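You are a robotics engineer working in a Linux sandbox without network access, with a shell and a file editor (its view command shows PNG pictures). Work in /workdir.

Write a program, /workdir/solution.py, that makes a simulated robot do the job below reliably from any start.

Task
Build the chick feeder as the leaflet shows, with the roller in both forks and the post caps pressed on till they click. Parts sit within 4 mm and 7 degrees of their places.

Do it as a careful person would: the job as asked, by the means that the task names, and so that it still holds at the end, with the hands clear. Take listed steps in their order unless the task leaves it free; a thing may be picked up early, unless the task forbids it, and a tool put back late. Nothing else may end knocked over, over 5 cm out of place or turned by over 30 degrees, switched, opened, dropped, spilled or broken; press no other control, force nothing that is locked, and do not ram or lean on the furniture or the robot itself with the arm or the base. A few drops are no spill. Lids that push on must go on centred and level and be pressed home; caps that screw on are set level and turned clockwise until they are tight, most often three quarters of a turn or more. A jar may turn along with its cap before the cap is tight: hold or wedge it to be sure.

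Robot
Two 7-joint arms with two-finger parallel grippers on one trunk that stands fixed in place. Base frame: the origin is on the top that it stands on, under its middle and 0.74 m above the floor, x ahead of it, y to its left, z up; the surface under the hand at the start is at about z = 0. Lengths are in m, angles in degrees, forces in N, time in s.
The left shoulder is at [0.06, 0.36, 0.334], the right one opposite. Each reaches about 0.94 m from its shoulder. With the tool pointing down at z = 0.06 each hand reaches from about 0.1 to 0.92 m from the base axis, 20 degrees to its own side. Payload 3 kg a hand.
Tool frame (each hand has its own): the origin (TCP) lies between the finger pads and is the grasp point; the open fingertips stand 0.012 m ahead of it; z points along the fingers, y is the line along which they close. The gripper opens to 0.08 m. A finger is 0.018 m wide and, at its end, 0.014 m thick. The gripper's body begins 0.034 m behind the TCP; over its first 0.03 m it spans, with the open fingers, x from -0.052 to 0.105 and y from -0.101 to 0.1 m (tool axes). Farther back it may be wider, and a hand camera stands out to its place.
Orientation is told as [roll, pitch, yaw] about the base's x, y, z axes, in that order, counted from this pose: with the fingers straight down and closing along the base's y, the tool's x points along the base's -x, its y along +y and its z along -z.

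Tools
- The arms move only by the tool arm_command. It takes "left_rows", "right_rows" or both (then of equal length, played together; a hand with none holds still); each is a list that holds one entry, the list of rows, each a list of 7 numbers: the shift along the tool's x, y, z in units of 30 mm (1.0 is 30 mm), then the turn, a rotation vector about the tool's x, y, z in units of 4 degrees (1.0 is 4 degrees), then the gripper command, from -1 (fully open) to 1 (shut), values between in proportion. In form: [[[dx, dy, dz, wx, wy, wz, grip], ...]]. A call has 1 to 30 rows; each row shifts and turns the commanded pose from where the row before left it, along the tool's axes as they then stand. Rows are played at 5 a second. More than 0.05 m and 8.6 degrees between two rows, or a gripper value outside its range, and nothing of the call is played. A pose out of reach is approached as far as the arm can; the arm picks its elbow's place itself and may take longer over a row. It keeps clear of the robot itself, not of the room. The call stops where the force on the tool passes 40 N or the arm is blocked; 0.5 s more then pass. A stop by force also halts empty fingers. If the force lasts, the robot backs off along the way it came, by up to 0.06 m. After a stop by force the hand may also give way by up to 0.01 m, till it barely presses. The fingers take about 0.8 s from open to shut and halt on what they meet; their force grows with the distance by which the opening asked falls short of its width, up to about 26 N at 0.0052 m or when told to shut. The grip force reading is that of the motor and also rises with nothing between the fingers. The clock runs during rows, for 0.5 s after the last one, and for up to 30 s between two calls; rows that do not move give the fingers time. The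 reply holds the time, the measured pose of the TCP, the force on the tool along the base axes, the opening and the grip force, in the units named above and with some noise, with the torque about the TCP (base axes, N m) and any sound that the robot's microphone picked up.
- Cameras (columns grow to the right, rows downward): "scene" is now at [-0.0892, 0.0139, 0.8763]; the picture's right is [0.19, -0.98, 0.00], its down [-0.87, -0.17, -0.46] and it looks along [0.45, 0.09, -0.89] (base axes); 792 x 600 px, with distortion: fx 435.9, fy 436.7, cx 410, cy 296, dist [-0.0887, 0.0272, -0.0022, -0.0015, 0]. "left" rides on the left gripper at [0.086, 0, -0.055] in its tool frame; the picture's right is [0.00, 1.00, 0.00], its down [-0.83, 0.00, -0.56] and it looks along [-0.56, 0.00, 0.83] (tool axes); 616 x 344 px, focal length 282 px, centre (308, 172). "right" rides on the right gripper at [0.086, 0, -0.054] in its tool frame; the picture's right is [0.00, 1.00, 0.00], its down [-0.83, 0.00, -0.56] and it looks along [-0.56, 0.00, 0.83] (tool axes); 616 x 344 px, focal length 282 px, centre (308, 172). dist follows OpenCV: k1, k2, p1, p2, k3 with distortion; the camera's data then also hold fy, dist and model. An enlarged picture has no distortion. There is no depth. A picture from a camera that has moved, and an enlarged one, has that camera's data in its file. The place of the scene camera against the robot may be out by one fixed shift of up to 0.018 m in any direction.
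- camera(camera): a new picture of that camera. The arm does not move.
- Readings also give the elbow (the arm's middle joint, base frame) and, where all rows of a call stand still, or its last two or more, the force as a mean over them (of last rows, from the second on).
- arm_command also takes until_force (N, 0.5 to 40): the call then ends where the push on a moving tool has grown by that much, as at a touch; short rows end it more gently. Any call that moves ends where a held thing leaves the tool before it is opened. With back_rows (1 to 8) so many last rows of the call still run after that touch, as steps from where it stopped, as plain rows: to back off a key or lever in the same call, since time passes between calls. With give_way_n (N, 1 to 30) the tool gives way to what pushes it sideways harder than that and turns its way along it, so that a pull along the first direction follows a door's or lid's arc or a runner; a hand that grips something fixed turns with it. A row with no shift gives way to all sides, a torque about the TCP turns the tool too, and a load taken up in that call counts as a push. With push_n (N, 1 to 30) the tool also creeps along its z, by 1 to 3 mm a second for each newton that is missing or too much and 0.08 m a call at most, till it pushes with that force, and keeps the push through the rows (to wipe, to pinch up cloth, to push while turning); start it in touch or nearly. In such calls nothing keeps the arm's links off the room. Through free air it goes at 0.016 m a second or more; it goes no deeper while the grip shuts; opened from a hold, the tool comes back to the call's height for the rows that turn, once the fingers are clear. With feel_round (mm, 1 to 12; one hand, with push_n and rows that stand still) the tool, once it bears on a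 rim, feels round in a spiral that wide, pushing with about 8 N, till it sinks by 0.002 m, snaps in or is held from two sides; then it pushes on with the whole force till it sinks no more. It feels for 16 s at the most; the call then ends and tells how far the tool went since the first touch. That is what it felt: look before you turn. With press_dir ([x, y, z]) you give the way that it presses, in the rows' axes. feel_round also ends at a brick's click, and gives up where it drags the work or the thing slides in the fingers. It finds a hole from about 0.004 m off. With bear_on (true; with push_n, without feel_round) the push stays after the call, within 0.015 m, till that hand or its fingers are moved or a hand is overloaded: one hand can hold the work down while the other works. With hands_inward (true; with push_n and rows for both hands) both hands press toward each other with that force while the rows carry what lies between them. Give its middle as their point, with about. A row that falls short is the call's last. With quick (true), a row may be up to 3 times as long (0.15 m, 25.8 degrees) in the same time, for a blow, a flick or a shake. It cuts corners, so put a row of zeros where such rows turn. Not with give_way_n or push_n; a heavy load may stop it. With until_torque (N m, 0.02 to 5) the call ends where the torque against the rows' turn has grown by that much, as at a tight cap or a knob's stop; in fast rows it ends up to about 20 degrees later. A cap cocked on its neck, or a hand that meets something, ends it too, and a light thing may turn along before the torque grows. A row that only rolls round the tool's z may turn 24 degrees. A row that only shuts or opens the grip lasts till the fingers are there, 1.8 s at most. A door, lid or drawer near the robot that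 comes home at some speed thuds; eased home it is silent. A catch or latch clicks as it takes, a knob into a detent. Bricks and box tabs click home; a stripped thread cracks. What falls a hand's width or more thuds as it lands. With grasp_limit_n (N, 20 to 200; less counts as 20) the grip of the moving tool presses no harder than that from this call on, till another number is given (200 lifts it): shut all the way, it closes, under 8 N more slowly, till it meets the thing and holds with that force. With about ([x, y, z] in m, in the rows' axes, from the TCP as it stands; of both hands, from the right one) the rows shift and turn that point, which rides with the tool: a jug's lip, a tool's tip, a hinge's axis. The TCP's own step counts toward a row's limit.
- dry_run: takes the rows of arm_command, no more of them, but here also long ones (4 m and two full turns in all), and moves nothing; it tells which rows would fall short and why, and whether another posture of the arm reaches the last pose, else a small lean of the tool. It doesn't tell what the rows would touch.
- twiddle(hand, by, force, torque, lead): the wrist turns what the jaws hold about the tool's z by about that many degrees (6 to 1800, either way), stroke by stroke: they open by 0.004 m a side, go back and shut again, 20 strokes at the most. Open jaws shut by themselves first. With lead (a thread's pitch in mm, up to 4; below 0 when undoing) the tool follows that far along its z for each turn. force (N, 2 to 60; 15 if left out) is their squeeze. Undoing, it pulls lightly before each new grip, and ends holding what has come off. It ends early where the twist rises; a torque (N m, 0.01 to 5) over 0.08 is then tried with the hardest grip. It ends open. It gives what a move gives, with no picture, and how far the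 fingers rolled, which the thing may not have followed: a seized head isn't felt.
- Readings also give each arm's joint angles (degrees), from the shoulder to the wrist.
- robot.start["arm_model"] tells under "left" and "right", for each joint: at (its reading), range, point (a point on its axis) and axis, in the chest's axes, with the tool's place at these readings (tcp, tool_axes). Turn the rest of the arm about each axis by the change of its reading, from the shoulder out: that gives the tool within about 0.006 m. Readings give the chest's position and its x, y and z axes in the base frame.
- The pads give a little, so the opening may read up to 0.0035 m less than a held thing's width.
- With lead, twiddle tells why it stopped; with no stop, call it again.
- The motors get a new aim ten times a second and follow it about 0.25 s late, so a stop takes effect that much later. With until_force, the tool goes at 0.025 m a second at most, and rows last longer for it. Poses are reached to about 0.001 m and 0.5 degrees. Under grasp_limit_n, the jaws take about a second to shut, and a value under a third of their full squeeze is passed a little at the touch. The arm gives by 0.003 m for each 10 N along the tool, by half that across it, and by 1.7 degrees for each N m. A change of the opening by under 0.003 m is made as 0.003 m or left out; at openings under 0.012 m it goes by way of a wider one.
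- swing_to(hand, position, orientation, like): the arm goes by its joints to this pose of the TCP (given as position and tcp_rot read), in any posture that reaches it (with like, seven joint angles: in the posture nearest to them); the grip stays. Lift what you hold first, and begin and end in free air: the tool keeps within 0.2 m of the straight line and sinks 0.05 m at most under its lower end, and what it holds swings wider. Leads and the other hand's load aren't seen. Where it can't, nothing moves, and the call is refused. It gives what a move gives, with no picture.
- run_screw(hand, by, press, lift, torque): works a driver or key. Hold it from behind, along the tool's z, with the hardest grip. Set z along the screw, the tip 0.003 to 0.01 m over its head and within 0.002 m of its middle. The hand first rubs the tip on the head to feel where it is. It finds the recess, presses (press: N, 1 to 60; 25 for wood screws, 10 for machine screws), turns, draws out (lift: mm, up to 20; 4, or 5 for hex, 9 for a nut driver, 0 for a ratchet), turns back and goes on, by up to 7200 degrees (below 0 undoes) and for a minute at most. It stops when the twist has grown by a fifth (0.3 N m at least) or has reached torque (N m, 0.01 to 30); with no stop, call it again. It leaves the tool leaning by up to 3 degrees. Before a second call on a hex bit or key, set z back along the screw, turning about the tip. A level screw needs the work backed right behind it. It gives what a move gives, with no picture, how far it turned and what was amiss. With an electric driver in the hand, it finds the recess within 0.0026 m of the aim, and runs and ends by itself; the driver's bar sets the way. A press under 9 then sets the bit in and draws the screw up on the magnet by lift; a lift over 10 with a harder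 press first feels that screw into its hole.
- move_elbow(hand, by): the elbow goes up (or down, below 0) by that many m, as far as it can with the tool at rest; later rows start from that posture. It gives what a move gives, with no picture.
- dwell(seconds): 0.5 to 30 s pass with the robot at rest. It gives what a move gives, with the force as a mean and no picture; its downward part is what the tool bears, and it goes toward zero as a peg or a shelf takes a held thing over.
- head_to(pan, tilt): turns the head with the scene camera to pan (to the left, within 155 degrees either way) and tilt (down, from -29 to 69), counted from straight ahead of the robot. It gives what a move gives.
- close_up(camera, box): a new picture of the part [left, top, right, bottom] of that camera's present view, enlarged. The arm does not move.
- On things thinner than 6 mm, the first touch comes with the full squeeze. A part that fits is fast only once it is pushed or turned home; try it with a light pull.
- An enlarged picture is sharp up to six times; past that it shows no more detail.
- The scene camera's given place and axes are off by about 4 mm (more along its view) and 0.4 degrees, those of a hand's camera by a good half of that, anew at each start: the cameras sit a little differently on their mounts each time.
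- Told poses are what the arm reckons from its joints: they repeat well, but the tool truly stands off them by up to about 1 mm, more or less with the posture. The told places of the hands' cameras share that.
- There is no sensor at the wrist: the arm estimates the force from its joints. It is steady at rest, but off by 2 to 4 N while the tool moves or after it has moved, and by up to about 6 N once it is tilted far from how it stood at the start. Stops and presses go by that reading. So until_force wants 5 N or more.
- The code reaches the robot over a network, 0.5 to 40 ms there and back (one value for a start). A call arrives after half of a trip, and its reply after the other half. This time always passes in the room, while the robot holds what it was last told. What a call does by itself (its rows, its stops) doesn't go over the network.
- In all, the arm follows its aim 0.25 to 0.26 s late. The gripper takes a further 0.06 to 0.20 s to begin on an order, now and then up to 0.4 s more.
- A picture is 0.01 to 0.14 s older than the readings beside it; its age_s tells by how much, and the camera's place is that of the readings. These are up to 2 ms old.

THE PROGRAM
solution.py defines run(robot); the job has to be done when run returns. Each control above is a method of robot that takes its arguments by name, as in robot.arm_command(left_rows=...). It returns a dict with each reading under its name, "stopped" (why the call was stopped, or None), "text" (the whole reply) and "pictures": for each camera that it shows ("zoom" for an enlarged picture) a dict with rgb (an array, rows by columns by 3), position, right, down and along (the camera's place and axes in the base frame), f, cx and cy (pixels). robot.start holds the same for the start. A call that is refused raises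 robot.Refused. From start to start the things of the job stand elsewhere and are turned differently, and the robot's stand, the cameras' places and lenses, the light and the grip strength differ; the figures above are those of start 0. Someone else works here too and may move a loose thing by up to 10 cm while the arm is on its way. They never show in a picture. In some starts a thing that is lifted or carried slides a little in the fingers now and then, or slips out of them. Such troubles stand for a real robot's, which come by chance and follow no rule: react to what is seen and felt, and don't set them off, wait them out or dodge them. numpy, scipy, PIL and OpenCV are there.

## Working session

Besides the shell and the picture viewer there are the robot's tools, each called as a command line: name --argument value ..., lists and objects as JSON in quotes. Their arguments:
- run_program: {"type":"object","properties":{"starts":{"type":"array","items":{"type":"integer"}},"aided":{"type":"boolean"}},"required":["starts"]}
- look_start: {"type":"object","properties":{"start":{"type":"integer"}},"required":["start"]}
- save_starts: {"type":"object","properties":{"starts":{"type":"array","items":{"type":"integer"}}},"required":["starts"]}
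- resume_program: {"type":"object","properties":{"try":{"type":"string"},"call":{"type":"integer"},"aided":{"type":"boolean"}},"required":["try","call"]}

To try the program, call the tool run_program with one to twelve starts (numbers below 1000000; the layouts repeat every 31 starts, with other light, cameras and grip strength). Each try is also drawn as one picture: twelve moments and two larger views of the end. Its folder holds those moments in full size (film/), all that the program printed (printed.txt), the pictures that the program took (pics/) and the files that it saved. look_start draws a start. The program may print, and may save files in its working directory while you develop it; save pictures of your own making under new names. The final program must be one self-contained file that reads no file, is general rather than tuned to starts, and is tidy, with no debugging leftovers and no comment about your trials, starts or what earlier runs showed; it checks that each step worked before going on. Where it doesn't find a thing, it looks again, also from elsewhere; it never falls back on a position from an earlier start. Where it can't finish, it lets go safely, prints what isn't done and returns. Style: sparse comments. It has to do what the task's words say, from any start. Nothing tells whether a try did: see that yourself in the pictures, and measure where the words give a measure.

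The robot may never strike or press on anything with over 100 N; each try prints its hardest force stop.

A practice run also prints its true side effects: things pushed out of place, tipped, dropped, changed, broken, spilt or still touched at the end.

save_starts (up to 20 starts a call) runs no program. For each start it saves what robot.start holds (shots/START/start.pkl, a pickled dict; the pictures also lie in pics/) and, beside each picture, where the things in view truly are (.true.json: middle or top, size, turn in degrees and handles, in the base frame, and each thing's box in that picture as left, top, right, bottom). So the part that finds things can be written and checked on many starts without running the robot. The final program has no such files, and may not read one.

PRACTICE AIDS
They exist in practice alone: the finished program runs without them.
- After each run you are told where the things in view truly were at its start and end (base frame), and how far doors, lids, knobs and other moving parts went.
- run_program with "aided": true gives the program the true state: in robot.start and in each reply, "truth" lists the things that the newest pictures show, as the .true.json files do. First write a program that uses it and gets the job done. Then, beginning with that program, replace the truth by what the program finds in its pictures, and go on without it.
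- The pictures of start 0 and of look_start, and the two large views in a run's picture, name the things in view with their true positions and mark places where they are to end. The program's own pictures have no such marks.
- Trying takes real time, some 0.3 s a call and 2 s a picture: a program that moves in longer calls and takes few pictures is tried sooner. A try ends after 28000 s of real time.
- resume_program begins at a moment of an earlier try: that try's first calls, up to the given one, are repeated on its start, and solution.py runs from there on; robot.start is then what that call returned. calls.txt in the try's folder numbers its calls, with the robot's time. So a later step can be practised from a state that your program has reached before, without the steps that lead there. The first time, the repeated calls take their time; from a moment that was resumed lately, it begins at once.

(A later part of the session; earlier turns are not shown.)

```bash
cd /workdir; cat src/c_vision.py src/d_find.py
```

```text
# ---------------------------------------------------------------- pictures and edge fitting

GAMMA = 2.2


class View:
    """A picture without distortion, with its camera's pose and what stood in the way."""

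    def __init__(self, picture, camera, mend=None, blockers=(), balance=1.0):
        self.camera, self.blockers, self.balance = camera, list(blockers), balance
        self.f, self.centre = picture["f"], np.array([picture["cx"], picture["cy"]])
        rgb = np.ascontiguousarray(picture["rgb"])
        if "dist" in picture:
            lens = np.array([[self.f, 0, self.centre[0]], [0, picture["fy"], self.centre[1]], [0, 0, 1]])
            plain = lens.copy()
            plain[1, 1] = self.f
            rgb = cv2.undistort(rgb, lens, np.asarray(picture["dist"], float), None, plain)
        self.rgb = rgb
        self.size = np.array(rgb.shape[1::-1])
        axes = np.column_stack([picture[k] for k in ("right", "down", "along")])
        self.told = pose(picture["position"], Rotation.from_matrix(axes).as_matrix())
        self.T = self.told if mend is None else self.told @ mend
        self._smooth = None

    @property
    def eye(self):
        return self.T[:3, 3]

    def project(self, points):
        local = (np.asarray(points, float) - self.eye) @ self.T[:3, :3]
        depth = np.maximum(local[..., 2], 1e-4)
        return local[..., :2] / depth[..., None] * self.f + self.centre - 0.5, depth

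    def rays(self, pixels):
        flat = (np.asarray(pixels, float) + 0.5 - self.centre) / self.f
        return np.concatenate([flat, np.ones_like(flat[..., :1])], -1) @ self.T[:3, :3].T

    def at_height(self, pixels, z):
        rays = self.rays(pixels)
        return self.eye + rays * ((z - self.eye[2]) / np.minimum(rays[..., 2:], -1e-3))

    def shows(self, pixels, margin=2):
        return ((pixels > margin) & (pixels < self.size - 1 - margin)).all(-1)

    def sharpen(self, tiles, zoom):
        """Enlarges this picture and lays enlarged pictures of its parts over it."""
        self.f, self.centre, self.size = self.f * zoom, self.centre * zoom, (self.size * zoom).astype(int)
        whole = cv2.resize(self.rgb, tuple(self.size), interpolation=cv2.INTER_CUBIC)
        self.rgb = whole.copy()
        for tile in tiles:
            corners = (tile.size - 1) * np.array([[0, 0], [1, 0], [1, 1], [0, 1]])
            there = self.project(self.eye + tile.rays(corners))[0]
            warp = cv2.getPerspectiveTransform(np.float32(corners), np.float32(there))
            patch = cv2.warpPerspective(tile.rgb, warp, tuple(self.size))
            inside = cv2.warpPerspective(np.ones(tile.size[::-1], np.float32), warp, tuple(self.size)) > 0.999
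            self.rgb[inside] = np.minimum(patch[inside] * (whole[inside].mean() / patch[inside].mean()), 255)

    def marks(self, tint):
        """1 where the picture has that tint, -1 where it has not, 0 where something is in the way."""
        rgb = cv2.GaussianBlur(self.rgb.astype(np.float32), (0, 0), 0.8) * np.float32(self.balance)
        marks = 2 * cv2.morphologyEx(np.uint8(tint(rgb)), cv2.MORPH_OPEN, np.ones((3, 3))).astype(np.int8) - 1
        for shape, T in self.blockers:
            for corners in carry(T, shape.corners).reshape(-1, 8, 3):
                pixels, depth = self.project(corners)
                if depth.min() > 5 * MM:
                    cv2.fillConvexPoly(marks, cv2.convexHull(pixels.astype(np.int32)), 0)
        marks[[0, -1]] = marks[:, [0, -1]] = 0
        return marks

    def read(self, image, points):
        pixels = np.clip(np.rint(self.project(points)[0]), 0, self.size - 1).astype(int)
        return image[pixels[..., 1], pixels[..., 0]]

    def sample(self, pixels):
        """Brightness and two colour differences at a grid of pixels."""
        if self._smooth is None:
            mix = np.array([[0.3, 0.5, 0.2], [0.9, -0.9, 0.0], [0.3, 0.3, -0.6]], np.float32)
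            self._smooth = cv2.GaussianBlur((self.rgb.astype(np.float32) / 255) ** GAMMA, (0, 0), 0.8) @ mix.T
        pixels = pixels.astype(np.float32)
        return cv2.remap(self._smooth, pixels[..., 0], pixels[..., 1], cv2.INTER_LINEAR,
                         borderMode=cv2.BORDER_REPLICATE)


class Edges:
    """The colour steps that pictures show across the visible edges of a shape at one pose.

    A nudge has two more numbers here: how much wider than it is the outline seems, in m and in pixels.
    """

    PEAKS = 5
    SWELL = np.array([0.15 * MM, 0.3])

    def __init__(self, shape, T, views, cov, others=()):
        own, rest = Solids([(shape, T)]), list(others)
        found = [self.gather(shape, T, view, cov, own, Solids(rest + view.blockers)) for view in views]
        counts = [len(f[0]) for f in found]
        self.view = np.repeat(np.arange(len(views)), counts)
        self.slope, self.steps, self.strength, self.grain, self.weight, self.line, self.points = (
            np.concatenate(column) for column in zip(*found))

    def gather(self, shape, T, view, cov, own, rest):
        points, tangent = carry(T, shape.spots), shape.tangent @ T[:3, :3].T
        normal = unit(np.cross(tangent, points - view.eye))
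        points = points + normal * shape.radius[:, None]
        normal = unit(np.cross(tangent, points - view.eye))
        sight = unit(points - view.eye)
        pixels, depth = view.project(points)
        length = np.linalg.norm(np.cross(tangent, sight), axis=1)
        keep = view.shows(pixels) & (length > 0.15)
        index = np.flatnonzero(keep)
        probe = points[index] + (normal * np.sign(shape.radius)[:, None] - 2 * sight)[index] * (
            0.42 * np.abs(shape.radius[index, None]))
        index = index[~own.hide(view.eye, probe, -0.15 * MM) & ~rest.hide(view.eye, points[index] - sight[index] * MM)]
        if not len(index):
            empty = np.zeros((0, self.PEAKS))
            return np.zeros((0, 8)), empty, empty, empty[:, 0], empty[:, 0], np.zeros(0, int), np.zeros((0, 3))
        points, tangent, normal, pixels = points[index], tangent[index], normal[index], pixels[index]

        lengthwise = (view.project(points + tangent * 1e-4)[0] - pixels) / 1e-4
        across = unit(lengthwise)[:, ::-1] * (1, -1)
        scale = (((view.project(points + normal * 1e-4)[0] - pixels) / 1e-4) * across).sum(1)
        across, scale = across * np.sign(scale)[:, None], np.abs(scale)
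        slope = np.hstack([normal, np.cross(points - T[:3, 3], normal)])
        reach = np.clip((3 * np.sqrt(((slope @ cov) * slope).sum(1)) + 0.7 * MM) * scale, 4, 120)
        covered = [own.hide(view.eye, view.eye + 3 * (points + side * MM * normal - view.eye)) for side in (-0.5, 0.5)]
        outward = np.where(shape.radius[index], np.sign(shape.radius[index]), 1.0 * covered[0] - covered[1])
        slope = np.column_stack([slope, outward, outward / scale])
        ticks = np.arange(-int(reach.max()) - 2, int(reach.max()) + 3)

        line = pixels[:, None] + ticks[None, :, None] * across[:, None]
        stride = lengthwise * np.minimum(shape.run[index], 12 / np.linalg.norm(lengthwise, axis=1))[:, None]
        profile = np.mean([view.sample(line + k * stride[:, None]) for k in (-0.4, -0.2, 0, 0.2, 0.4)], axis=0)
        change = np.linalg.norm(profile[:, 2:] - profile[:, :-2], axis=2) / 2
        light = GAMMA * (cv2.blur(profile[:, 1:-1, 0], (9, 1)) ** (1 / GAMMA) + 0.1) ** GAMMA
        left, middle, right = change[:, :-2], change[:, 1:-1], change[:, 2:]
        contrast = (middle / light[:, 1:-1]) ** 2
        peak = (middle > left) & (middle >= right) & (np.abs(ticks[2:-2]) <= reach[:, None]) & view.shows(line[:, 2:-2], 1)
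        strength = np.where(peak, contrast / (contrast + 0.035 ** 2), 0)
        place = ticks[2:-2] + np.clip(0.5 * (left - right) / np.minimum(left - 2 * middle + right, -1e-6), -0.5, 0.5)
        best = np.argsort(-strength, axis=1)[:, :self.PEAKS]
        steps = np.take_along_axis(place, best, 1) / scale[:, None]
        grain = np.hypot(0.12 * MM, 0.4 / scale)
        seen = shape.run[index] * length[index]
        weight = seen / np.sqrt(np.bincount(shape.line[index], seen)[shape.line[index]] * 10 * MM)
        return slope, steps, np.take_along_axis(strength, best, 1), grain, weight, shape.line[index], points

    def match(self, deltas, blur):
        """For each nudge and edge spot: the step that suits best, and how well."""
        miss = self.steps[None] - (deltas @ self.slope.T)[..., None]
        width = np.hypot(blur, 1.5 * self.grain)[None, :, None]
        fit = self.strength[None] * np.exp(-0.5 * (miss / width).astype(np.float32) ** 2)
        best = fit.argmax(2)[..., None]
        return np.take_along_axis(miss, best, 2)[..., 0], np.take_along_axis(fit, best, 2)[..., 0]

    def solve(self, starts, blurs, mean, information):
        deltas, mean = np.pad(starts, ((0, 0), (0, 8 - starts.shape[1]))), np.pad(mean, (0, 2))
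        information = block_diag(information, *self.SWELL ** -2)
        outer = (self.slope[:, :, None] * self.slope[:, None]).reshape(-1, 64)
        for blur in blurs:
            miss, fit = self.match(deltas, blur)
            weight = fit * self.weight / (self.grain ** 2 + blur ** 2)
            known = (weight @ outer).reshape(-1, 8, 8) + information
            pull = (weight * miss) @ self.slope + (mean - deltas) @ information
            deltas = deltas + np.linalg.solve(known, pull[..., None])[..., 0]
        score = self.match(deltas, blurs[-1])[1] @ self.weight
        score -= 0.05 * (((deltas - mean) @ information) * (deltas - mean)).sum(1)
        return deltas, score, known


class Fit:
    """The pose of a shape that suits the pictures best, from a guess and its covariance.

    `support` is the share of its visible edges that the pictures confirm, `supports` the same for each picture,
    `lengthwise` for the edges that tell where it lies along its own x.
    """

    def __init__(self, shape, guess, cov, views, others=(), tries=120):
        self.T, self.cov, self.support, self.lengthwise = guess, cov, 0.0, 0.0
        self.supports = np.zeros(len(views))
        information = np.linalg.inv(cov)
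        noise = np.random.default_rng(0).standard_normal((tries, 6))
        noise[0] = 0
        for share, count in ((1.0, tries), (0.3, tries // 3), (0.05, 1)):
            edges = Edges(shape, self.T, views, cov * share ** 2, others)
            if len(edges.weight) < 4:
                return
            reach = np.sqrt(((edges.slope[:, :6] @ cov) * edges.slope[:, :6]).sum(1).mean()) * share
            starts = noise[:max(count, 1)] @ np.linalg.cholesky(cov).T * share
            mean = offset(self.T, guess)
            deltas, score, _ = edges.solve(starts, [0.5 * reach, 0.35 * reach, 0.25 * reach, 0.15 * reach], mean, information)
            deltas = deltas[np.argsort(-score)[:12]]
            deltas, score, known = edges.solve(deltas, [0.1 * reach, 0.05 * reach, 0, 0, 0], mean, information)
            best = score.argmax()
            self.T, self.cov = nudged(self.T, deltas[best, :6]), np.linalg.inv(known[best])[:6, :6]
            self.swell = deltas[best, 6:]
        confirmed = edges.match(deltas[best][None], 0.25 * MM)[1][0] * edges.weight
        self.support = confirmed.sum() / edges.weight.sum()
        self.supports = np.bincount(edges.view, confirmed, len(views)) / (
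            np.bincount(edges.view, edges.weight, len(views)) + 1e-9)
        telling = (edges.slope[:, :3] @ self.T[:3, 0]) ** 2
        self.lengthwise = (confirmed @ telling + 0.2) / (edges.weight @ telling + 0.4)


class Mounts:
    """How the cameras truly sit and where the base is, from every sighting of the base so far."""

    CAMERAS = ("left", "right", "scene")

    def __init__(self):
        self.sightings = []
        self.mend = {camera: np.eye(4) for camera in self.CAMERAS}
        self.base = None

    def add(self, view, fit):
        seen = view.told @ inverse(view.T) @ fit.T
        self.sightings.append((view.camera, view.told, seen, fit.cov))
        level = pose((*seen[:2, 3], BASE_HEIGHT)) @ spin(z=np.arctan2(seen[1, 0], seen[0, 0]) / DEG)
        priors = [spread(1.8, 0.25), spread(1.8, 0.25), spread(12, 0.7), spread((100, 100, 0.5), (0.03, 0.03, 10))]
        known, pull = np.zeros((24, 24)), np.zeros(24)
        for i, prior in enumerate(priors):
            known[6 * i:6 * i + 6, 6 * i:6 * i + 6] = np.linalg.inv(prior)
        for camera, told, seen, cov in self.sightings:
            arm = lever(seen[:3, 3] - told[:3, 3])
            slope = np.zeros((6, 24))
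            i = 6 * self.CAMERAS.index(camera)
            slope[:, i:i + 6] = -arm @ np.kron(np.eye(2), told[:3, :3])
            slope[:, 18:] = np.eye(6)
            weight = np.linalg.inv(4 * cov + arm @ spread(0.4, 0.06) @ arm.T)
            known += slope.T @ weight @ slope
            pull += slope.T @ weight @ offset(level, seen)
        solution = np.linalg.solve(known, pull).reshape(4, 6)
        self.mend = {camera: nudged(np.eye(4), delta) for camera, delta in zip(self.CAMERAS, solution)}
        self.base = nudged(level, solution[3])


# ---------------------------------------------------------------- finding things by colour

def across(half, count):
    return np.linspace(-half, half, count)


def tinted(hue_from, hue_to, least, most):
    """A test for a range of hues and saturations."""
    def test(rgb):
        hue, saturation, value = cv2.split(cv2.cvtColor(rgb, cv2.COLOR_RGB2HSV))
        return ((hue - hue_from) % 360 <= hue_to - hue_from) & (saturation >= least) & (saturation <= most) & (value > 12)
    return test


def green_wire(rgb):
    green = 1 - (rgb[..., ::2].max(2) + 2) / (rgb[..., 1] + 2)
    wire = green > np.clip(0.2 + cv2.morphologyEx(green, cv2.MORPH_OPEN, np.ones((13, 13))), 0.06, 0.42)
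    return cv2.dilate(cv2.erode(np.uint8(wire), np.ones((3, 3))), np.ones((5, 5)))


class Looks:
    """A thing's tint, points of it that show the tint, and how it can rest."""

    def __init__(self, tint, core, *rests):
        self.tint, self.rests = tint, rests
        self.core = core[np.argsort(np.linalg.norm(core - np.median(core, axis=0), axis=1))]


TABLE_TINT = tinted(140, 205, 0.18, 0.9)
RACK_DEPTH = Shape("racks", [box(2000, 2000, (0, 19))])
LOOKS = {
    BASE: Looks(tinted(28, 66, 0.12, 1), np.vstack([grid(across(160, 9), (-50, 0, 50), 0), grid((-179, 179), (-69, 0), -26)]),
                shift(z=BASE_HEIGHT)),
    LEAFLET: Looks(tinted(0, 360, 0, 0.28), np.vstack([grid(0, across(203, 15), 6), grid(0, (-204, 204), (40, 80, 120))]),
                   spin(y=29)),
    TROUGH: Looks(tinted(0, 360, 0, 0.2), grid(across(114, 11), (-22, 0, 22), 40), np.eye(4)),
    DIVIDER: Looks(tinted(43, 64, 0.5, 1), grid(0, across(22, 5), (17, 30, 43, 55)), shift(z=4 * MM)),
    HOOP: Looks(green_wire, np.vstack([along(a, b, 9 * MM) for a, b, _ in HOOP.rods])[2:-2], shift(z=3.7 * MM)),
    POST: Looks(tinted(15, 41, 0.72, 1), grid((-10, 10), (-10, 10), (26, 50, 75, 100, 122, 142)), shift(z=3 * MM)),
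    ROLLER: Looks(tinted(38, 62, 0.14, 0.85), grid(across(124, 11), (-7, 0, 7), 3), shift(z=15 * MM)),
    CAP: Looks(tinted(-20, 19, 0.55, 1), grid(across(14, 3), across(14, 3), (3, 16)), np.eye(4)),
}


def halo(shape, rest):
    """Pairs of points round a resting shape, of which one at least lies outside its outline in any picture."""
    if shape is LEAFLET:
        return np.vstack([grid(-12, across(200, 7), 0), grid((0, 25, 50), (-225, 225), 0)])[:, None]
    points = carry(rest, np.vstack([shape.corners, LOOKS[shape].core]))
    low, high = points.min(0), points.max(0)
    ring = np.array([xy for xy in itertools.product(across(1, 5), repeat=2) if np.abs(xy).max() == 1])
    ring = (low + high)[:2] / 2 + ring * ((high - low)[:2] / 2 + np.clip(np.max(high - low) / 25, 7 * MM, 15 * MM))
    return np.array([[(x, y, z) for z in (low[2], high[2])] for x, y in ring])


def guesses(shape, view, marks, rest, allowed):
    """Poses at which the shape would cover its tint in the picture, the best first."""
    core, around = carry(rest, LOOKS[shape].core), halo(shape, rest)
    size = np.linalg.norm(np.ptp(core[:, :2], axis=0))
    step = np.clip(size / 50, 2 * MM, 6 * MM)
    spots = view.at_height(np.argwhere(marks > 0)[:, ::-1], core[0, 2])
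    cells = np.unique(np.rint(spots[allowed(spots)] / step) @ (1, 1j, 0))
    spots = np.column_stack([cells.real, cells.imag, np.zeros(len(cells))]) * step
    found, marks = [], cv2.GaussianBlur(marks.astype(np.float32), (0, 0), 1.0)
    for yaw in np.arange(0, 360, np.clip(3 * step / size / DEG, 3, 10)):
        T = spin(z=yaw) @ shift(*-core[0, :2])
        points = carry(T, core)
        near = spots[view.read(marks, spots[:, None] + points[::4]).mean(1) > 0.1]
        score = view.read(marks, near[:, None] + points).mean(1)
        score -= (view.read(marks, near[:, None, None] + carry(T, around)).min(2) > 0).mean(1)
        found += [(score[i], near[i], T @ rest) for i in np.flatnonzero(score > 0.25)]
    found.sort(key=lambda entry: -entry[0])
    spots, left = np.array([spot for _, spot, _ in found]), np.ones(len(found), bool)
    while left.any():
        _, spot, T = found[left.argmax()]
        left &= np.linalg.norm(spots - spot, axis=1) > max(0.022, size / 5)
        if allowed(carry(shift(*spot) @ T, shape.corners)).mean() > 0.7:
            yield shift(*spot) @ T


def tinge(shape, T, view, marks):
    """The share of the thing that shows its tint, of what can be seen of it."""
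    seen = view.read(marks, carry(T, LOOKS[shape].core))
    return (seen > 0).sum() / max((seen != 0).sum(), 0.3 * len(seen))


def find(shape, view, allowed, others=(), most=1, rests=None):
    """Fits of the things of that shape that the picture shows where allowed, the best first."""
    marks, fits = view.marks(LOOKS[shape].tint), []
    for rest in rests or LOOKS[shape].rests[:1]:
        upright = shape in (DIVIDER, HOOP, POST) and bool(abs(rest[2, 2]) > 0.9)
        cover = list(others) + [(RACK_DEPTH, np.eye(4))] * upright
        radius = np.hypot(*np.ptp(carry(rest, shape.corners), axis=0)[:2]) / 2 / MM
        doubt, lean = 3 + radius / 30, 3.0 if shape is HOOP and upright else 0.3
        for T in itertools.islice(guesses(shape, view, marks, rest, allowed), most + 2):
            for yaw in range(0, 180, 30) if shape is POST and upright else (0,):
                cov = spread((doubt, doubt, 1.5), (lean, lean, doubt / radius / DEG))
                fit = Fit(shape, T @ spin(z=yaw), cov, [view], cover, tries=int(30 * doubt))
                fit.tinge = tinge(shape, fit.T, view, marks)
                fits.append(fit)
    found, taken = [], [(other, T) for other, T in others if other in LOOKS]
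    for fit in sorted(fits, key=lambda f: -f.support * f.tinge):
        middle = carry(fit.T, shape.middle)
        twice = any(other is shape and np.linalg.norm(carry(T, shape.middle) - middle) < 0.022 for other, T in taken)
        if fit.tinge > 0.7 and fit.support > 0.38 and not twice and Solids([(shape, fit.T)]).gap(Solids(taken)) > -6 * MM:
            found.append(fit)
            taken.append((shape, fit.T))
    return found[:most]


def colour_balance(view, base):
    """Gains that give the base's top the hue 48 and the table the hue 168."""
    points = carry(base, grid(across(160, 21), (-52, 52), 0))
    points = points[view.shows(view.project(points)[0]) & ~Solids(view.blockers).hide(view.eye, points)]
    wood = np.median(view.read(view.rgb, points), axis=0)
    table = view.rgb[view.marks(TABLE_TINT) > 0].mean(0)
    red, blue = np.linalg.solve([wood[::2] * (0.8, 0.2), table[::2] * (-0.2, 1)], [wood[1], 0.8 * table[1]])
    return np.clip([red, 1, blue], 0.7, 1.4)


def table_top(view):
    """The least and the greatest x and y of the table."""
    painted = cv2.morphologyEx(np.uint8(view.marks(TABLE_TINT) > 0), cv2.MORPH_OPEN, np.ones((9, 9)))
    _, labels, stats, _ = cv2.connectedComponentsWithStats(painted)
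    large = 1 + np.flatnonzero(stats[1:, cv2.CC_STAT_AREA] > 0.03 * stats[1:, cv2.CC_STAT_AREA].max())
    spots = view.at_height(np.argwhere(np.isin(labels, large))[::7, ::-1], 0.0)[:, :2]
    return spots.min(0), spots.max(0)
```

```bash
cd /workdir; cat src/e_kin.py src/f_rig.py
```

```text
# ---------------------------------------------------------------- the arms' geometry

CAMERA = pose((0.0855, 0, -0.0545), np.array([[0, -0.8273, -0.5617], [1, 0, 0], [0, -0.5617, 0.8273]]))
PALM = Shape("palm", [box(22, 103, (-64, -33)), box(32, 103, (-108, -64)), box((-54, -20), 18, (-80, -40)),
                      box(25, 92, (-148, -108)), box(44, 44, (-200, -100))])
BOOM = Shape("boom", [box((74, 110), 17, (-84, -48)), box((20, 80), 8, (-100, -66))])
FINGER = Shape("finger", [box(9, (0, 14), (-9, 12)), box(10, (6, 20), (-20, -9)), box(11, (10, 27), (-34, -20))])
FOOT = Shape("foot", [box((-155, 22), 97, (0, 30)), box((-150, 52), 72, (0, 100)), box((-100, 72), 45, (0, 145))])
MAST = Shape("mast", [box(50, 25, (0, 48)), box(25, 50, (0, 48)), box(39, 39, (0, 80)), box((-130, 76), 27, (75, 116))],
             rods=[(np.array([0, 0, 0.11]), np.array([-0.17, 0, 0.78]), 20 * MM)])
HEAD = Shape("head", [box((-220, -20), 90, (780, 950))])
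KNUCKLE = Shape("knuckle", [box(52, 52, 52)])


def hand_at(T, width, boom=True):
    fingers = [(FINGER, T @ side @ shift(y=width / 2)) for side in (np.eye(4), HALF_TURN[0])]
    return fingers + [(PALM, T)] + [(BOOM, T)] * boom


def beads(placed):
    """Middles and radii of balls that roughly fill the shapes."""
    middles, radii = [], []
    for shape, T in placed:
        for frame, half in shape.blocks:
            counts = np.ceil(half / max(1.3 * half.min(), 12 * MM)).astype(int)
            cells = itertools.product(*((2 * np.arange(n) + 1) / n - 1 for n in counts))
            middles.append(carry(T @ frame, np.array(list(cells)) * half))
            radii.append(np.full(counts.prod(), 0.85 * np.linalg.norm(half / counts)))
    return np.vstack(middles), np.concatenate(radii)


def rolls(axis, angles):
    """Rotations about one axis, or one axis each, by many angles."""
    return Rotation.from_rotvec(axis * np.asarray(angles)[:, None]).as_matrix()


def dot(a, b):
    return (a * b).sum(-1)


def angle_about(axis, u, v):
    return np.arctan2(dot(axis, np.cross(u, v)), dot(u, v) - dot(axis, u) * dot(axis, v))


def angles_for(axis, u, v, value):
    """The two turns of u about the axis after which u . v has that value; NaN where there are none."""
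    fixed = dot(axis, u) * dot(axis, v)
    ratio = (value - fixed) / np.maximum(np.hypot(dot(axis, np.cross(u, v)), dot(u, v) - fixed), 1e-9)
    swing = np.where(np.abs(ratio) <= 1, np.arccos(np.clip(ratio, -1, 1)), np.nan)
    return angle_about(axis, u, v)[:, None] + swing[:, None] * (-1, 1)


class Arm:
    """Forward and inverse kinematics of one arm, with balls that wrap its links. Angles in degrees."""

    def __init__(self, model, chest):
        self.at = np.array(model["at"], float)
        self.low, self.high = np.array(model["range"], float).T
        self.point = carry(chest, model["point"])
        self.axis = unit(np.array(model["axis"]) @ chest[:3, :3].T)
        self.tool = chest @ pose(model["tcp"], Rotation.from_matrix(np.array(model["tool_axes"]).T).as_matrix())
        shoulder, top, elbow, wrist = self.point[[0, 2, 3, 4]]
        back = self.axis[4] * np.sign(self.axis[4] @ (elbow - wrist))
        balls = [(0, shoulder - UP * d, 0.06) for d in (0.16, 0.09)]
        balls += [(1, shoulder + self.axis[1] * d, 0.066) for d in (-0.06, 0, 0.06)]
        balls += [(1, shoulder + (top - shoulder) * k, 0.06) for k in (0.3, 0.55, 0.8)]
        self.trunk = len(balls)
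        balls += [(2, elbow + self.axis[3] * d, 0.062) for d in (-0.05, 0.05)]
        balls += [(3, wrist + back * d, 0.06) for d in (0.34, 0.27, 0.2)]
        self.wrist = len(balls)
        balls += [(4, wrist + back * d + self.axis[5] * s, 0.048) for d in (0.13, 0.06, 0) for s in (-0.06, 0.06)]
        balls += [(5, wrist, 0.055)] + [(6, carry(self.tool, (0, 0, z)), 0.052) for z in (-0.25, -0.2)]
        self.link, self.ball, self.radius = (np.array(column) for column in zip(*balls))

    def links(self, q):
        R, t, motions = np.tile(np.eye(3), (len(q), 1, 1)), np.zeros((len(q), 3)), []
        for point, axis, angle in zip(self.point, self.axis, ((q - self.at) * DEG).T):
            step = rolls(axis, angle)
            t = t + (R @ (point - step @ point)[..., None])[..., 0]
            R = R @ step
            motions.append((R, t))
        return np.stack([R for R, _ in motions], 1), np.stack([t for _, t in motions], 1)

    def place(self, q):
        """The tool's poses and the middles of the balls at these postures."""
        R, t = self.links(q)
        tools = np.tile(np.eye(4), (len(q), 1, 1))
        tools[:, :3, :3], tools[:, :3, 3] = R[:, 6], t[:, 6]
        return tools @ self.tool, (R[:, self.link] @ self.ball[..., None])[..., 0] + t[:, self.link]

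    def postures(self, T, last=None):
        """Joint angles that put the tool at T: all of them, for each given angle of the last joint."""
        a, (shoulder, elbow, wrist, flange) = self.axis, self.point[[0, 3, 4, 6]]
        last = np.arange(self.low[6] + 2, self.high[6], 3.0) if last is None else last
        moved = T @ inverse(self.tool)
        undo = rolls(a[6], (self.at[6] - last) * DEG)
        s = {"q7": (last - self.at[6]) * DEG, "hand": moved[:3, :3] @ undo,
             "reach": carry(moved, undo @ (wrist - flange) + flange) - shoulder}

        def branch(name, angles):
            rows, columns = np.nonzero(np.isfinite(angles))
            s.update({key: value[rows] for key, value in s.items()})
            s[name] = angles[rows, columns]
            return len(rows)

        fore, upper = wrist - elbow, shoulder - elbow
        value = (fore @ fore + upper @ upper - dot(s["reach"], s["reach"])) / 2
        if not branch("q4", angles_for(a[3], np.tile(fore, (len(last), 1)), upper, value)):
            return np.zeros((0, 7))
        s["bend"] = rolls(a[3], s["q4"])
        bent, way = unit(s["bend"] @ fore - upper), unit(s["reach"])
        hinge = unit(np.cross(bent, way))
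        s["aim"] = rolls(hinge, angle_about(hinge, bent, way))
        if not branch("swivel", angles_for(way, s["aim"] @ s["bend"] @ a[4], s["hand"] @ a[5], a[4] @ a[5])):
            return np.zeros((0, 7))
        s["arm"] = rolls(unit(s["reach"]), s["swivel"]) @ s["aim"]
        lean = np.clip(s["arm"] @ a[2] @ a[0], -0.999999, 0.999999)
        if not branch("q2", angles_for(a[1], np.tile(a[2], (len(lean), 1)), a[0], lean)):
            return np.zeros((0, 7))
        second = rolls(a[1], s["q2"])
        q1 = angle_about(a[0], second @ a[2], s["arm"] @ a[2])
        q3 = angle_about(a[2], a[1], (rolls(a[0], q1) @ second).transpose(0, 2, 1) @ s["arm"] @ a[1])
        rest = (s["arm"] @ s["bend"]).transpose(0, 2, 1) @ s["hand"]
        q5 = angle_about(a[4], a[5], rest @ a[5])
        q6 = angle_about(a[5], a[4], rolls(a[4], -q5) @ rest @ a[4])
        q = np.column_stack([q1, s["q2"], q3, s["q4"], q5, q6, s["q7"]]) / DEG + self.at
        q = (q - self.low) % 360 + self.low
        return q[self.slack(q).min(1) > 1.5]

    def slack(self, q):
        return np.minimum(q - self.low, self.high - q)

    def strain(self, q):
        """Low for postures well inside the joints' ranges, with the elbow up and the wrist plain."""
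        tight = np.maximum(0, 1 - self.slack(q) / (35, 25, 35, 15, 35, 25, 30))
        return 4 * (tight ** 2).sum(1) + (q[:, 2] / 90) ** 2 + (q[:, 4] / 120) ** 2 + (q[:, 0] / 170) ** 2

    def follow(self, q, T):
        """The posture at T that the arm would slip into from q nearby, or None."""
        options = self.postures(T, q[6] + np.arange(-24.0, 25.0))
        if not len(options):
            return None
        change = np.abs(options - q)
        best = np.argmin(((change / 25) ** 2).sum(1) + self.strain(options))
        return options[best] if change[best].max() < 40 else None


# ---------------------------------------------------------------- the robot

OPEN = 0.08
FINEST = np.array([MM] * 3 + [0.5 * DEG] * 3)


class Dropped(Trouble):
    """The part has left the fingers."""


def numbers(array):
    return np.asarray(array, float).tolist()


def raised(T, height, way=UP):
    return shift(*(way * height)) @ T


class Hand:
    """One arm. T is where its tool is, aim where it was told to be, hold the part's pose in the tool's frame."""

    def __init__(self, name, arm):
        self.name, self.arm = name, arm
        self.grip, self.way = -1.0, UP
        self.part = self.hold = self.held_width = self.way_out = None
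        high = pose((0.45, arm.point[0, 1], 0.6)) @ POINTING_DOWN
        options = arm.postures(high)
        self.park = high, options[arm.strain(options).argmin()]

    def read(self, reply):
        def value(key):
            return np.array(reply[f"{self.name}_{key}"], float)

        self.T = pose(value("position")) @ spin(*value("tcp_rot")) @ POINTING_DOWN
        self.q, self.force = value("joint angles"), value("wrist_force")
        self.width = float(value("gripper_width"))

    def empty(self):
        return self.width < self.held_width - min(self.held_width / 2, 6 * MM)

    def load(self):
        return [(self.part.shape, self.hold)] if self.part else []

    def body(self):
        """Middles and radii of balls round the whole arm, its hand and what it holds."""
        middles, radii = beads(hand_at(np.eye(4), self.width) + self.load())
        return np.vstack([self.arm.place(self.q[None])[1][0], carry(self.T, middles)]), np.r_[self.arm.radius, radii]


class Rig:
    """Moves the hands and takes pictures."""

    def __init__(self, robot):
        self.robot, self.mounts, self.balance, self.heard = robot, Mounts(), {}, ""
        start = robot.start
        chest = pose(start["chest position"], np.array(start["chest axes"]).T)
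        self.hands = [Hand(name, Arm(start["arm_model"][name], chest)) for name in HANDS]
        self.trunk = [(MAST, np.eye(4))] + [(FOOT, shift(*hand.arm.point[0, :2])) for hand in self.hands]
        self.note(start)
        for hand in self.hands:
            hand.aim = hand.T
            hand.lens = carry(inverse(hand.T), start["pictures"][hand.name]["position"])

    def note(self, reply):
        for hand in self.hands:
            hand.read(reply)
        self.heard += str(reply.get("heard") or "")
        return reply

    def clicked(self):
        return "snap" in self.heard or "click" in self.heard

    def other(self, hand):
        return self.hands[hand is self.hands[0]]

    def moved(self, hand, reply, aim):
        self.note(reply)
        hand.aim = hand.T if aim is None or reply["stopped"] else aim
        if hand.part and hand.empty():
            raise Dropped(f"the {hand.part.shape.name} slipped out of the fingers")
        return reply["stopped"]

    def glide(self, hand, target, step=0.025, **options):
        """A straight move. Tells why it was stopped, if it was."""
        distance, angle = apart(hand.aim, target)
        count = int(np.clip(np.ceil(max(distance / step, angle / min(7.0, 300 * step))), 1, 30))
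        rows, T, delta = [], hand.aim, offset(hand.aim, target) / count
        for _ in range(count):
            local = delta.reshape(2, 3) @ T[:3, :3]
            rows.append(numbers([*local[0] / 0.03, *local[1] / (4 * DEG), hand.grip]))
            T = nudged(T, delta)
        reply = self.robot.arm_command(**{f"{hand.name}_rows": [rows]}, **options)
        return self.moved(hand, reply, target)

    def go(self, hand, target, **options):
        """A straight move through free air, which has to arrive."""
        for _ in range(2):
            stopped = self.glide(hand, target, **options)
            distance, angle = apart(hand.T, target)
            if distance < 2 * MM and angle < 1.5:
                return
            hand.aim = hand.T
            if stopped:
                break
        raise Trouble(f"the {hand.name} hand fell short by {distance / MM:.0f} mm ({stopped or 'out of reach'})")

    def trim(self, hand, target, point=(0, 0, 0)):
        """Brings a point of the tool as near to its place at the target as the arm's finest steps allow."""
        for _ in range(3):
            delta = np.rint(offset(hand.T, target) / FINEST * 0.9) * FINEST
            delta[:3] = 0
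            delta[:3] = np.rint((carry(target, point) - carry(nudged(hand.T, delta), point)) / MM * 0.95) * MM
            if not delta.any() or self.glide(hand, nudged(hand.aim, delta), step=0.01):
                return

    def feel(self, hand, **options):
        """Presses straight down from where the tool is."""
        down = numbers(-UP @ hand.T[:3, :3])
        rows = [[0.0] * 6 + [hand.grip]] * 5
        return self.moved(hand, self.robot.arm_command(**{f"{hand.name}_rows": [rows]}, press_dir=down, **options), None)

    def jaws(self, hand, width):
        grip = float(np.clip(1 - 2 * width / OPEN, -1, 1))
        if grip != hand.grip:
            hand.grip = grip
            self.note(self.robot.arm_command(**{f"{hand.name}_rows": [[[0.0] * 6 + [grip]] * 2]}))

    def swing(self, hand, T, q):
        angles = Rotation.from_matrix((T @ inverse(POINTING_DOWN))[:3, :3]).as_euler("xyz", degrees=True)
        try:
            reply = self.robot.swing_to(hand=hand.name, position=numbers(T[:3, 3]), orientation=numbers(angles),
                                        like=numbers(q))
        except self.robot.Refused as refusal:
            raise Trouble(f"the {hand.name} arm cannot swing there: {refusal}")
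        if self.moved(hand, reply, T):
            raise Trouble(f"the {hand.name} arm was stopped on its way")

    def view(self, picture, camera):
        blockers = list(self.trunk)
        for hand in self.hands:
            blockers += hand_at(hand.T, hand.width, boom=camera != hand.name)
            if camera == hand.name:
                picture = dict(picture, position=carry(hand.T, hand.lens))  # the tool's reading is the finer one
            else:
                blockers += [(KNUCKLE, shift(*ball)) for ball in hand.arm.place(hand.q[None])[1][0]]
        return View(picture, camera, self.mounts.mend[camera], blockers, self.balance.get(camera, 1.0))

    def look(self, camera):
        return self.view(self.robot.camera(camera=camera)["pictures"][camera], camera)

    def zoom(self, frame):
        return self.view(self.robot.close_up(camera="scene", box=[int(e) for e in frame])["pictures"]["zoom"], "scene")

    def overview(self):
        """The whole table from the head, put together from enlarged pictures."""
        self.head = self.look("scene")
        view = copy.copy(self.head)
        width, height = view.size * 0.4
        far, near = np.clip(view.project([(0.72, 0, 0), (-0.05, 0, 0)])[0][:, 1], 0, view.size[1])
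        frames = [(left, top, left + width, top + height)
                  for top in (far, near - height) for left in np.linspace(0, view.size[0] - width, 3)]
        view.sharpen([self.zoom(frame) for frame in frames], 2.5)
        return view

    def close_up(self, points):
        """An enlarged picture of these points from the head."""
        camera = self.head
        pixels = camera.project(points)[0]
        half = np.maximum(np.ptp(pixels, axis=0) / 2 + 12, camera.size / 12)
        half = min((half / camera.size).max(), 0.5) * camera.size
        middle = np.clip((pixels.min(0) + pixels.max(0)) / 2, half, camera.size - half)
        return self.zoom([*(middle - half), *(middle + half)])
```

```bash
cd /workdir; cat src/g_plan.py
```

```text
# ---------------------------------------------------------------- the room and the ways through it

JIG = Shape("jig", [box(186, 76, (-38, -25))])
STAND = Shape("stand", [box((0, 195), 210, (0, 4))])
RACKS = {HOOP: Shape("rack", [box(18, 55, (0, 20))]), DIVIDER: Shape("rack", [box(21, 34, (0, 17))]),
         POST: Shape("rack", [box(28, 28, (0, 26))])}
CRADLE = Shape("cradle", [box((76 * s, 94 * s), 23, (-17, 3)) for s in (-1, 1)])


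class Part:
    def __init__(self, shape, T):
        self.shape, self.T = shape, T
        self.built = self.held = self.handy = False
        self.banned = set()

    @property
    def middle(self):
        return carry(self.T, self.shape.middle)


class Room:
    """What stands where."""

    def __init__(self, trunk, low, high):
        self.low, self.high = low, high
        (_, right), (far, left) = low / MM, high / MM
        beyond = [box((far + 50, far + 400), 2000, 1500), box(2000, (right - 400, right - 60), 1500),
                  box(2000, (left + 150, left + 900), (0, 290))]
        self.bounds = trunk + [(HEAD, np.eye(4)), (Shape("walls", beyond), np.eye(4))]
        self.fixed, self.parts, self.base = [], [], None
        self.to_come = []  # parts imagined in their places, when planning ahead

    def on_table(self, points):
        return ((points[:, :2] > self.low) & (points[:, :2] < self.high)).all(1)

    def things(self, *without):
        gone = [shape for shape, _ in self.to_come]
        parts = [(p.shape, p.T) for p in self.parts if not p.held and p not in without and p.shape not in gone]
        cradles = [(CRADLE, p.T) for p in self.loose(ROLLER) if p.T[2, 3] > 14.5 * MM]
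        return self.fixed + [(BASE, self.base), (JIG, self.base)] + parts + cradles + self.to_come

    def solids(self, *without):
        return Solids(self.bounds + self.things(*without))

    def loose(self, shape):
        return [p for p in self.parts if p.shape is shape and not p.built and not p.held]


class Grasp:
    """A way to take a part: T is the tool's pose in the part's frame before the jaws shut, shut the pose after.

    A grasp that is askew or aside lets the jaws turn or push the part into line.
    """

    def __init__(self, point, heading, width, cost, tilt=0, along=0, aside=0, askew=0):
        self.width = width * MM
        self.cost = cost + (tilt / 14) ** 2 + abs(aside) / 5 + (askew / 18) ** 2
        self.fine = abs(tilt) <= 30 and self.cost < 7
        rise = 12 * np.cos(tilt * DEG) + 9 * abs(np.sin(tilt * DEG)) - 12
        centre, lean = shift(*np.array(point) * MM + UP * rise * MM) @ spin(z=heading), spin(y=tilt) @ POINTING_DOWN
        self.shut = centre @ shift(x=along * MM) @ lean
        self.T = centre @ spin(z=askew) @ shift(along * MM, aside * MM) @ lean
        across_jaws = width * (np.cos(askew * DEG) + abs(np.sin(askew * DEG)))
        self.opening = min((across_jaws + 18 + 2 * abs(aside)) * MM, OPEN)


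def grasps(point, heading, width, cost=0.0, tilts=(15, 30, 45), alongs=(), asides=(), askews=(), lean=15):
    def both(values):
        return [0] + [s * v for v in values for s in (-1, 1)]

    return [Grasp(point, heading + side, width, cost + abs(along) / lean, tilt, along, aside, askew)
            for side, tilt, along, aside, askew in itertools.product((0, 180), *map(both, (tilts, alongs, asides, askews)))]


GRASPS = {
    TROUGH: grasps((0, 0, 26), 0, 56, alongs=(35, 70, 100)),
    DIVIDER: grasps((0, 0, 52), 0, 50) + grasps((0, 0, 52), 90, 5, 0.5, asides=(20,)),
    HOOP: grasps((0, 0, 93.7), 90, 5, tilts=(15, 30)),
    POST: grasps((0, 0, 133), 0, 26, tilts=(15, 30)) + grasps((0, 0, 133), 90, 26, 0.5, tilts=(15, 30)),
    ROLLER: grasps((0, 0, 3), 0, 26, alongs=(30, 60, 90, 120), asides=(20,)),
    CAP: [grasp for heading in (0, 90) for grasp in grasps(
        (0, 0, 15), heading, 34, tilts=(15, 30, 45, 60), alongs=(13,), asides=(12,), askews=(20, 38), lean=2)],
}
HOVER = 0.085
Plan = namedtuple("Plan", "cost part hand grasp seat")


class Planner:
    """Chooses postures and ways that keep an arm, its hand and its load clear of everything."""

    def __init__(self, rig, room):
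        self.rig, self.room = rig, room

    def hand_gap(self, T, width, solids):
        """How far the hand is from coming too near to anything; below zero it is."""
        fingers, body = hand_at(T, width)[:2], hand_at(T, width)[2:]
        lowest = min(carry(P, shape.corners)[:, 2].min() for shape, P in fingers + body)
        if lowest < 1.5 * MM or Solids(fingers).gap(solids) < 0.8 * MM:
            return -1.0
        return Solids(body).gap(solids) - 5 * MM

    def arm_gap(self, hand, q, solids, other, tool=None):
        """The least distance from the arm to anything at each posture; with tool, also from these balls on it."""
        arm = hand.arm
        tools, balls = arm.place(q)
        own, own_radii = beads(hand_at(np.eye(4), OPEN / 2)) if tool is None else tool
        own = own @ tools[:, :3, :3].transpose(0, 2, 1) + tools[:, None, :3, 3]
        moving = np.concatenate([balls[:, arm.trunk:], own], 1)
        radii = np.r_[arm.radius[arm.trunk:], own_radii]
        count = len(radii) if tool else len(arm.radius) - arm.trunk
        room = solids.distance(moving[:, :count].reshape(-1, 3)).reshape(len(q), -1)
        gap = (np.minimum(room, moving[:, :count, 2]) - radii[:count]).min(1)
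        fore = arm.wrist - arm.trunk
        between = np.linalg.norm(moving[:, fore:, None] - balls[:, None, :arm.trunk], axis=3)
        gap = np.minimum(gap, (between - radii[fore:, None] - arm.radius[:arm.trunk]).min((1, 2)) - 0.03)
        between = cdist(moving.reshape(-1, 3), other[0]) - other[1]
        return np.minimum(gap, (between.min(1).reshape(len(q), -1) - radii).min(1) - 0.03)

    def parked_body(self, hand):
        idle = copy.copy(hand)
        (idle.T, idle.q), idle.part = hand.park, None
        return idle.body()

    def reach(self, hand, poses, width, solids, other):
        """The cost and the first posture of going through the poses, or None where that cannot be done."""
        gaps = []
        for T in poses[::-1]:
            gaps.append(self.hand_gap(T, width, solids))
            if gaps[-1] < 0:
                return None
        options = hand.arm.postures(poses[-1])
        if not len(options):
            return None
        options = options[np.argsort(hand.arm.strain(options))[:40]]
        room = self.arm_gap(hand, options, solids, other)
        costs = np.where(room > 0.005, hand.arm.strain(options) + 20 * np.maximum(0, 0.05 - room), np.inf)
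        q, cost = options[costs.argmin()], costs.min()
        for T in poses[-2::-1]:
            q = hand.arm.follow(q, T) if cost < 9 else None
            if q is None or self.arm_gap(hand, q[None], solids, other)[0] < 0.005:
                return None
            cost = max(cost, hand.arm.strain(q[None])[0])
        return (cost + 80 * max(0, 0.015 - min(gaps)), q) if cost < 9 else None

    def approach(self, hand, T, width, solids, other, height=HOVER):
        """The cost, the direction and the first posture of the best way in to T, or None."""
        leaning = T[2, 2] > -0.99 and height == HOVER
        for way in [UP] + [-T[:3, 2], unit(-T[:3, 2] * (2, 2, 1))] * bool(leaning):
            found = self.reach(hand, [raised(T, h, way) for h in np.linspace(height, 0, 4)], width, solids, other)
            if found:
                return found[0], way, found[1]
        return None

    def plan(self, part, seats, height, fine=True):
        """The best hand, grasp, way in, posture and seat for taking the part to one of the seats, or None."""
        around, there = self.room.solids(), self.room.solids(part)
        others = {hand: self.parked_body(self.rig.other(hand)) for hand in self.rig.hands}
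        best, known = None, {}
        for grasp, hand in itertools.product(sorted(GRASPS[part.shape], key=lambda g: g.cost), self.rig.hands):
            if best and grasp.cost + 0.4 > best.cost:
                break
            if (hand, grasp) in part.banned or (fine and not grasp.fine):
                continue
            pick = self.approach(hand, part.T @ grasp.T, grasp.opening, around, others[hand])
            for seat in seats if pick else ():
                T = seat @ grasp.shut
                key = (hand, grasp.width, *np.round(T, 3).ravel())
                if key not in known:
                    known[key] = self.approach(hand, T, grasp.width + 12 * MM, there, others[hand], height)
                if known[key]:
                    travel = np.abs(np.r_[known[key][2] - pick[2], pick[2] - hand.q]).sum() / 1500
                    cost = grasp.cost + pick[0] + known[key][0] + travel
                    if not best or cost < best.cost:
                        best = Plan(cost, part, hand, grasp, seat)
        return best

    def plan_ahead(self, part, seats, height, to_come):
        self.room.to_come = to_come
        plan = self.plan(part, seats, height)
        self.room.to_come = []
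        return plan

    def free_spots(self, part, seats, height, to_come=(), count=3):
        """Poses on the open table from which the part can well be taken to its seats."""
        solids, was = self.room.solids(part), part.T
        spots = grid(np.arange(150, 720, 40), np.arange(-640, 641, 40), 0)
        spots = spots[self.room.on_table(spots + (0.1, 0.1, 0)) & self.room.on_table(spots - (0.1, 0.1, 0))]
        heading = np.arctan2(was[1, 0], was[0, 0]) / DEG
        options = []
        for turned in range(0, 180 if part.shape is not CAP else 90, 30):
            rest = spin(z=heading + turned) @ LOOKS[part.shape].rests[0]
            points = carry(raised(rest, 0.02), LOOKS[part.shape].core[::3])
            room = solids.distance((spots[:, None] + points).reshape(-1, 3)).reshape(len(spots), -1).min(1)
            costs = np.linalg.norm(spots - part.middle, axis=1) + 8 * np.maximum(0, 0.09 - room)
            options += [(costs[i], shift(*spots[i]) @ rest) for i in np.flatnonzero(room > 0.04)]
        tried, found = [], []
        for _, T in sorted(options, key=lambda o: o[0]):
            if len(found) < count and len(tried) < 25 and all(apart(T, other)[0] > 0.07 for other in tried):
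                tried.append(T)
                part.T = T
                plan = self.plan_ahead(part, seats, height, list(to_come))
                found += [T] * bool(plan and plan.cost < 2.5)
        part.T = was
        return [T @ twin for T in found for twin in part.shape.twins if twin[2, 2] > 0]

    def vantage(self, hands, point, distance, headings, tilts):
        """A hand, pose and posture from which its camera sees the point, or None. Earlier choices are preferred."""
        options = []
        for hand in hands:
            other = self.rig.other(hand)
            solids = Solids(self.room.bounds + self.room.things() + hand_at(other.T, other.width))
            for (i, heading), (j, tilt) in itertools.product(enumerate(headings), enumerate(tilts)):
                T = shift(*point) @ spin(z=heading) @ spin(y=tilt) @ POINTING_DOWN
                T = T @ shift(*-carry(CAMERA, (0, 0, distance)))
                if solids.hide(carry(T, CAMERA[:3, 3]), point[None] + UP * 0.03)[0]:
                    continue
                found = self.hand_gap(T, hand.width, solids) > 0.025 and self.reach(hand, [T], hand.width, solids, other.body())
                if found:
                    travel = np.abs(found[1] - hand.q).sum() / 500
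                    options.append((found[0] + travel + 4 * i / len(headings) + j / len(tilts), hand, T, found[1]))
        return min(options, key=lambda o: o[0])[1:] if options else None

    def route(self, hand, goal):
        """Postures that lead to the goal posture by swings that touch nothing, or None."""
        arm, solids, other = hand.arm, self.room.solids(), self.rig.other(hand).body()
        tool = beads(hand_at(np.eye(4), hand.width) + hand.load())
        ends = self.arm_gap(hand, np.array([hand.q, goal]), solids, other, tool)
        lean = max(25, 10 + np.arccos(np.clip(-arm.place(np.array([hand.q, goal]))[0][:, 2, 2], -1, 1)).max() / DEG)

        def clear(a, b):
            path = np.linspace(a, b, int(np.abs(b - a).max() / 2.5) + 4)
            tools = arm.place(path)[0]
            need = np.full(len(path), 0.03)
            for end, gap in zip(arm.place(np.array([hand.q, goal]))[0], ends):
                need = np.minimum(need, gap - 2 * MM + 0.1 * np.linalg.norm(tools[:, :3, 3] - end[:3, 3], axis=1))
            level = not hand.part or (-tools[:, 2, 2]).min() > np.cos(lean * DEG)
            return level and (self.arm_gap(hand, path, solids, other, tool) > need).all()

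        def above(q):
            ladder, T = [q], arm.place(q[None])[0][0]
            while len(ladder) < 7 and T[2, 3] < 0.5:
                T = raised(T, 0.06)
                q = arm.follow(q, T)
                if q is None or not clear(ladder[0], q):
                    break
                ladder.append(q)
            return ladder

        if clear(hand.q, goal):
            return [goal]
        up, down = above(hand.q), above(goal)
        pairs = sorted(itertools.product(range(len(up)), range(len(down))), key=lambda p: (sum(p), max(p)))
        for i, j in pairs[1:]:
            if clear(up[i], down[j]):
                return [up[i]] * (i > 0) + [down[j]] * (j > 0) + [goal]
        noise = np.random.default_rng(0)
        for _ in range(150):
            i, j = noise.integers(len(up)), noise.integers(len(down))
            T = arm.place((up[i] + down[j])[None] / 2)[0][0] @ spin(z=noise.normal(0, 30))
            T[:3, 3] = (*noise.normal(T[:2, 3] + (0.08, 0), 0.1), noise.uniform(0.25, 0.6))
            options = arm.postures(T)
            if len(options):
                via = options[(arm.strain(options) + (((options - (up[i] + down[j]) / 2) / 60) ** 2).sum(1)).argmin()]
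                if clear(up[i], via) and clear(via, down[j]):
                    return [up[i]] * bool(i) + [via] + [down[j]] * bool(j) + [goal]
        return None
```

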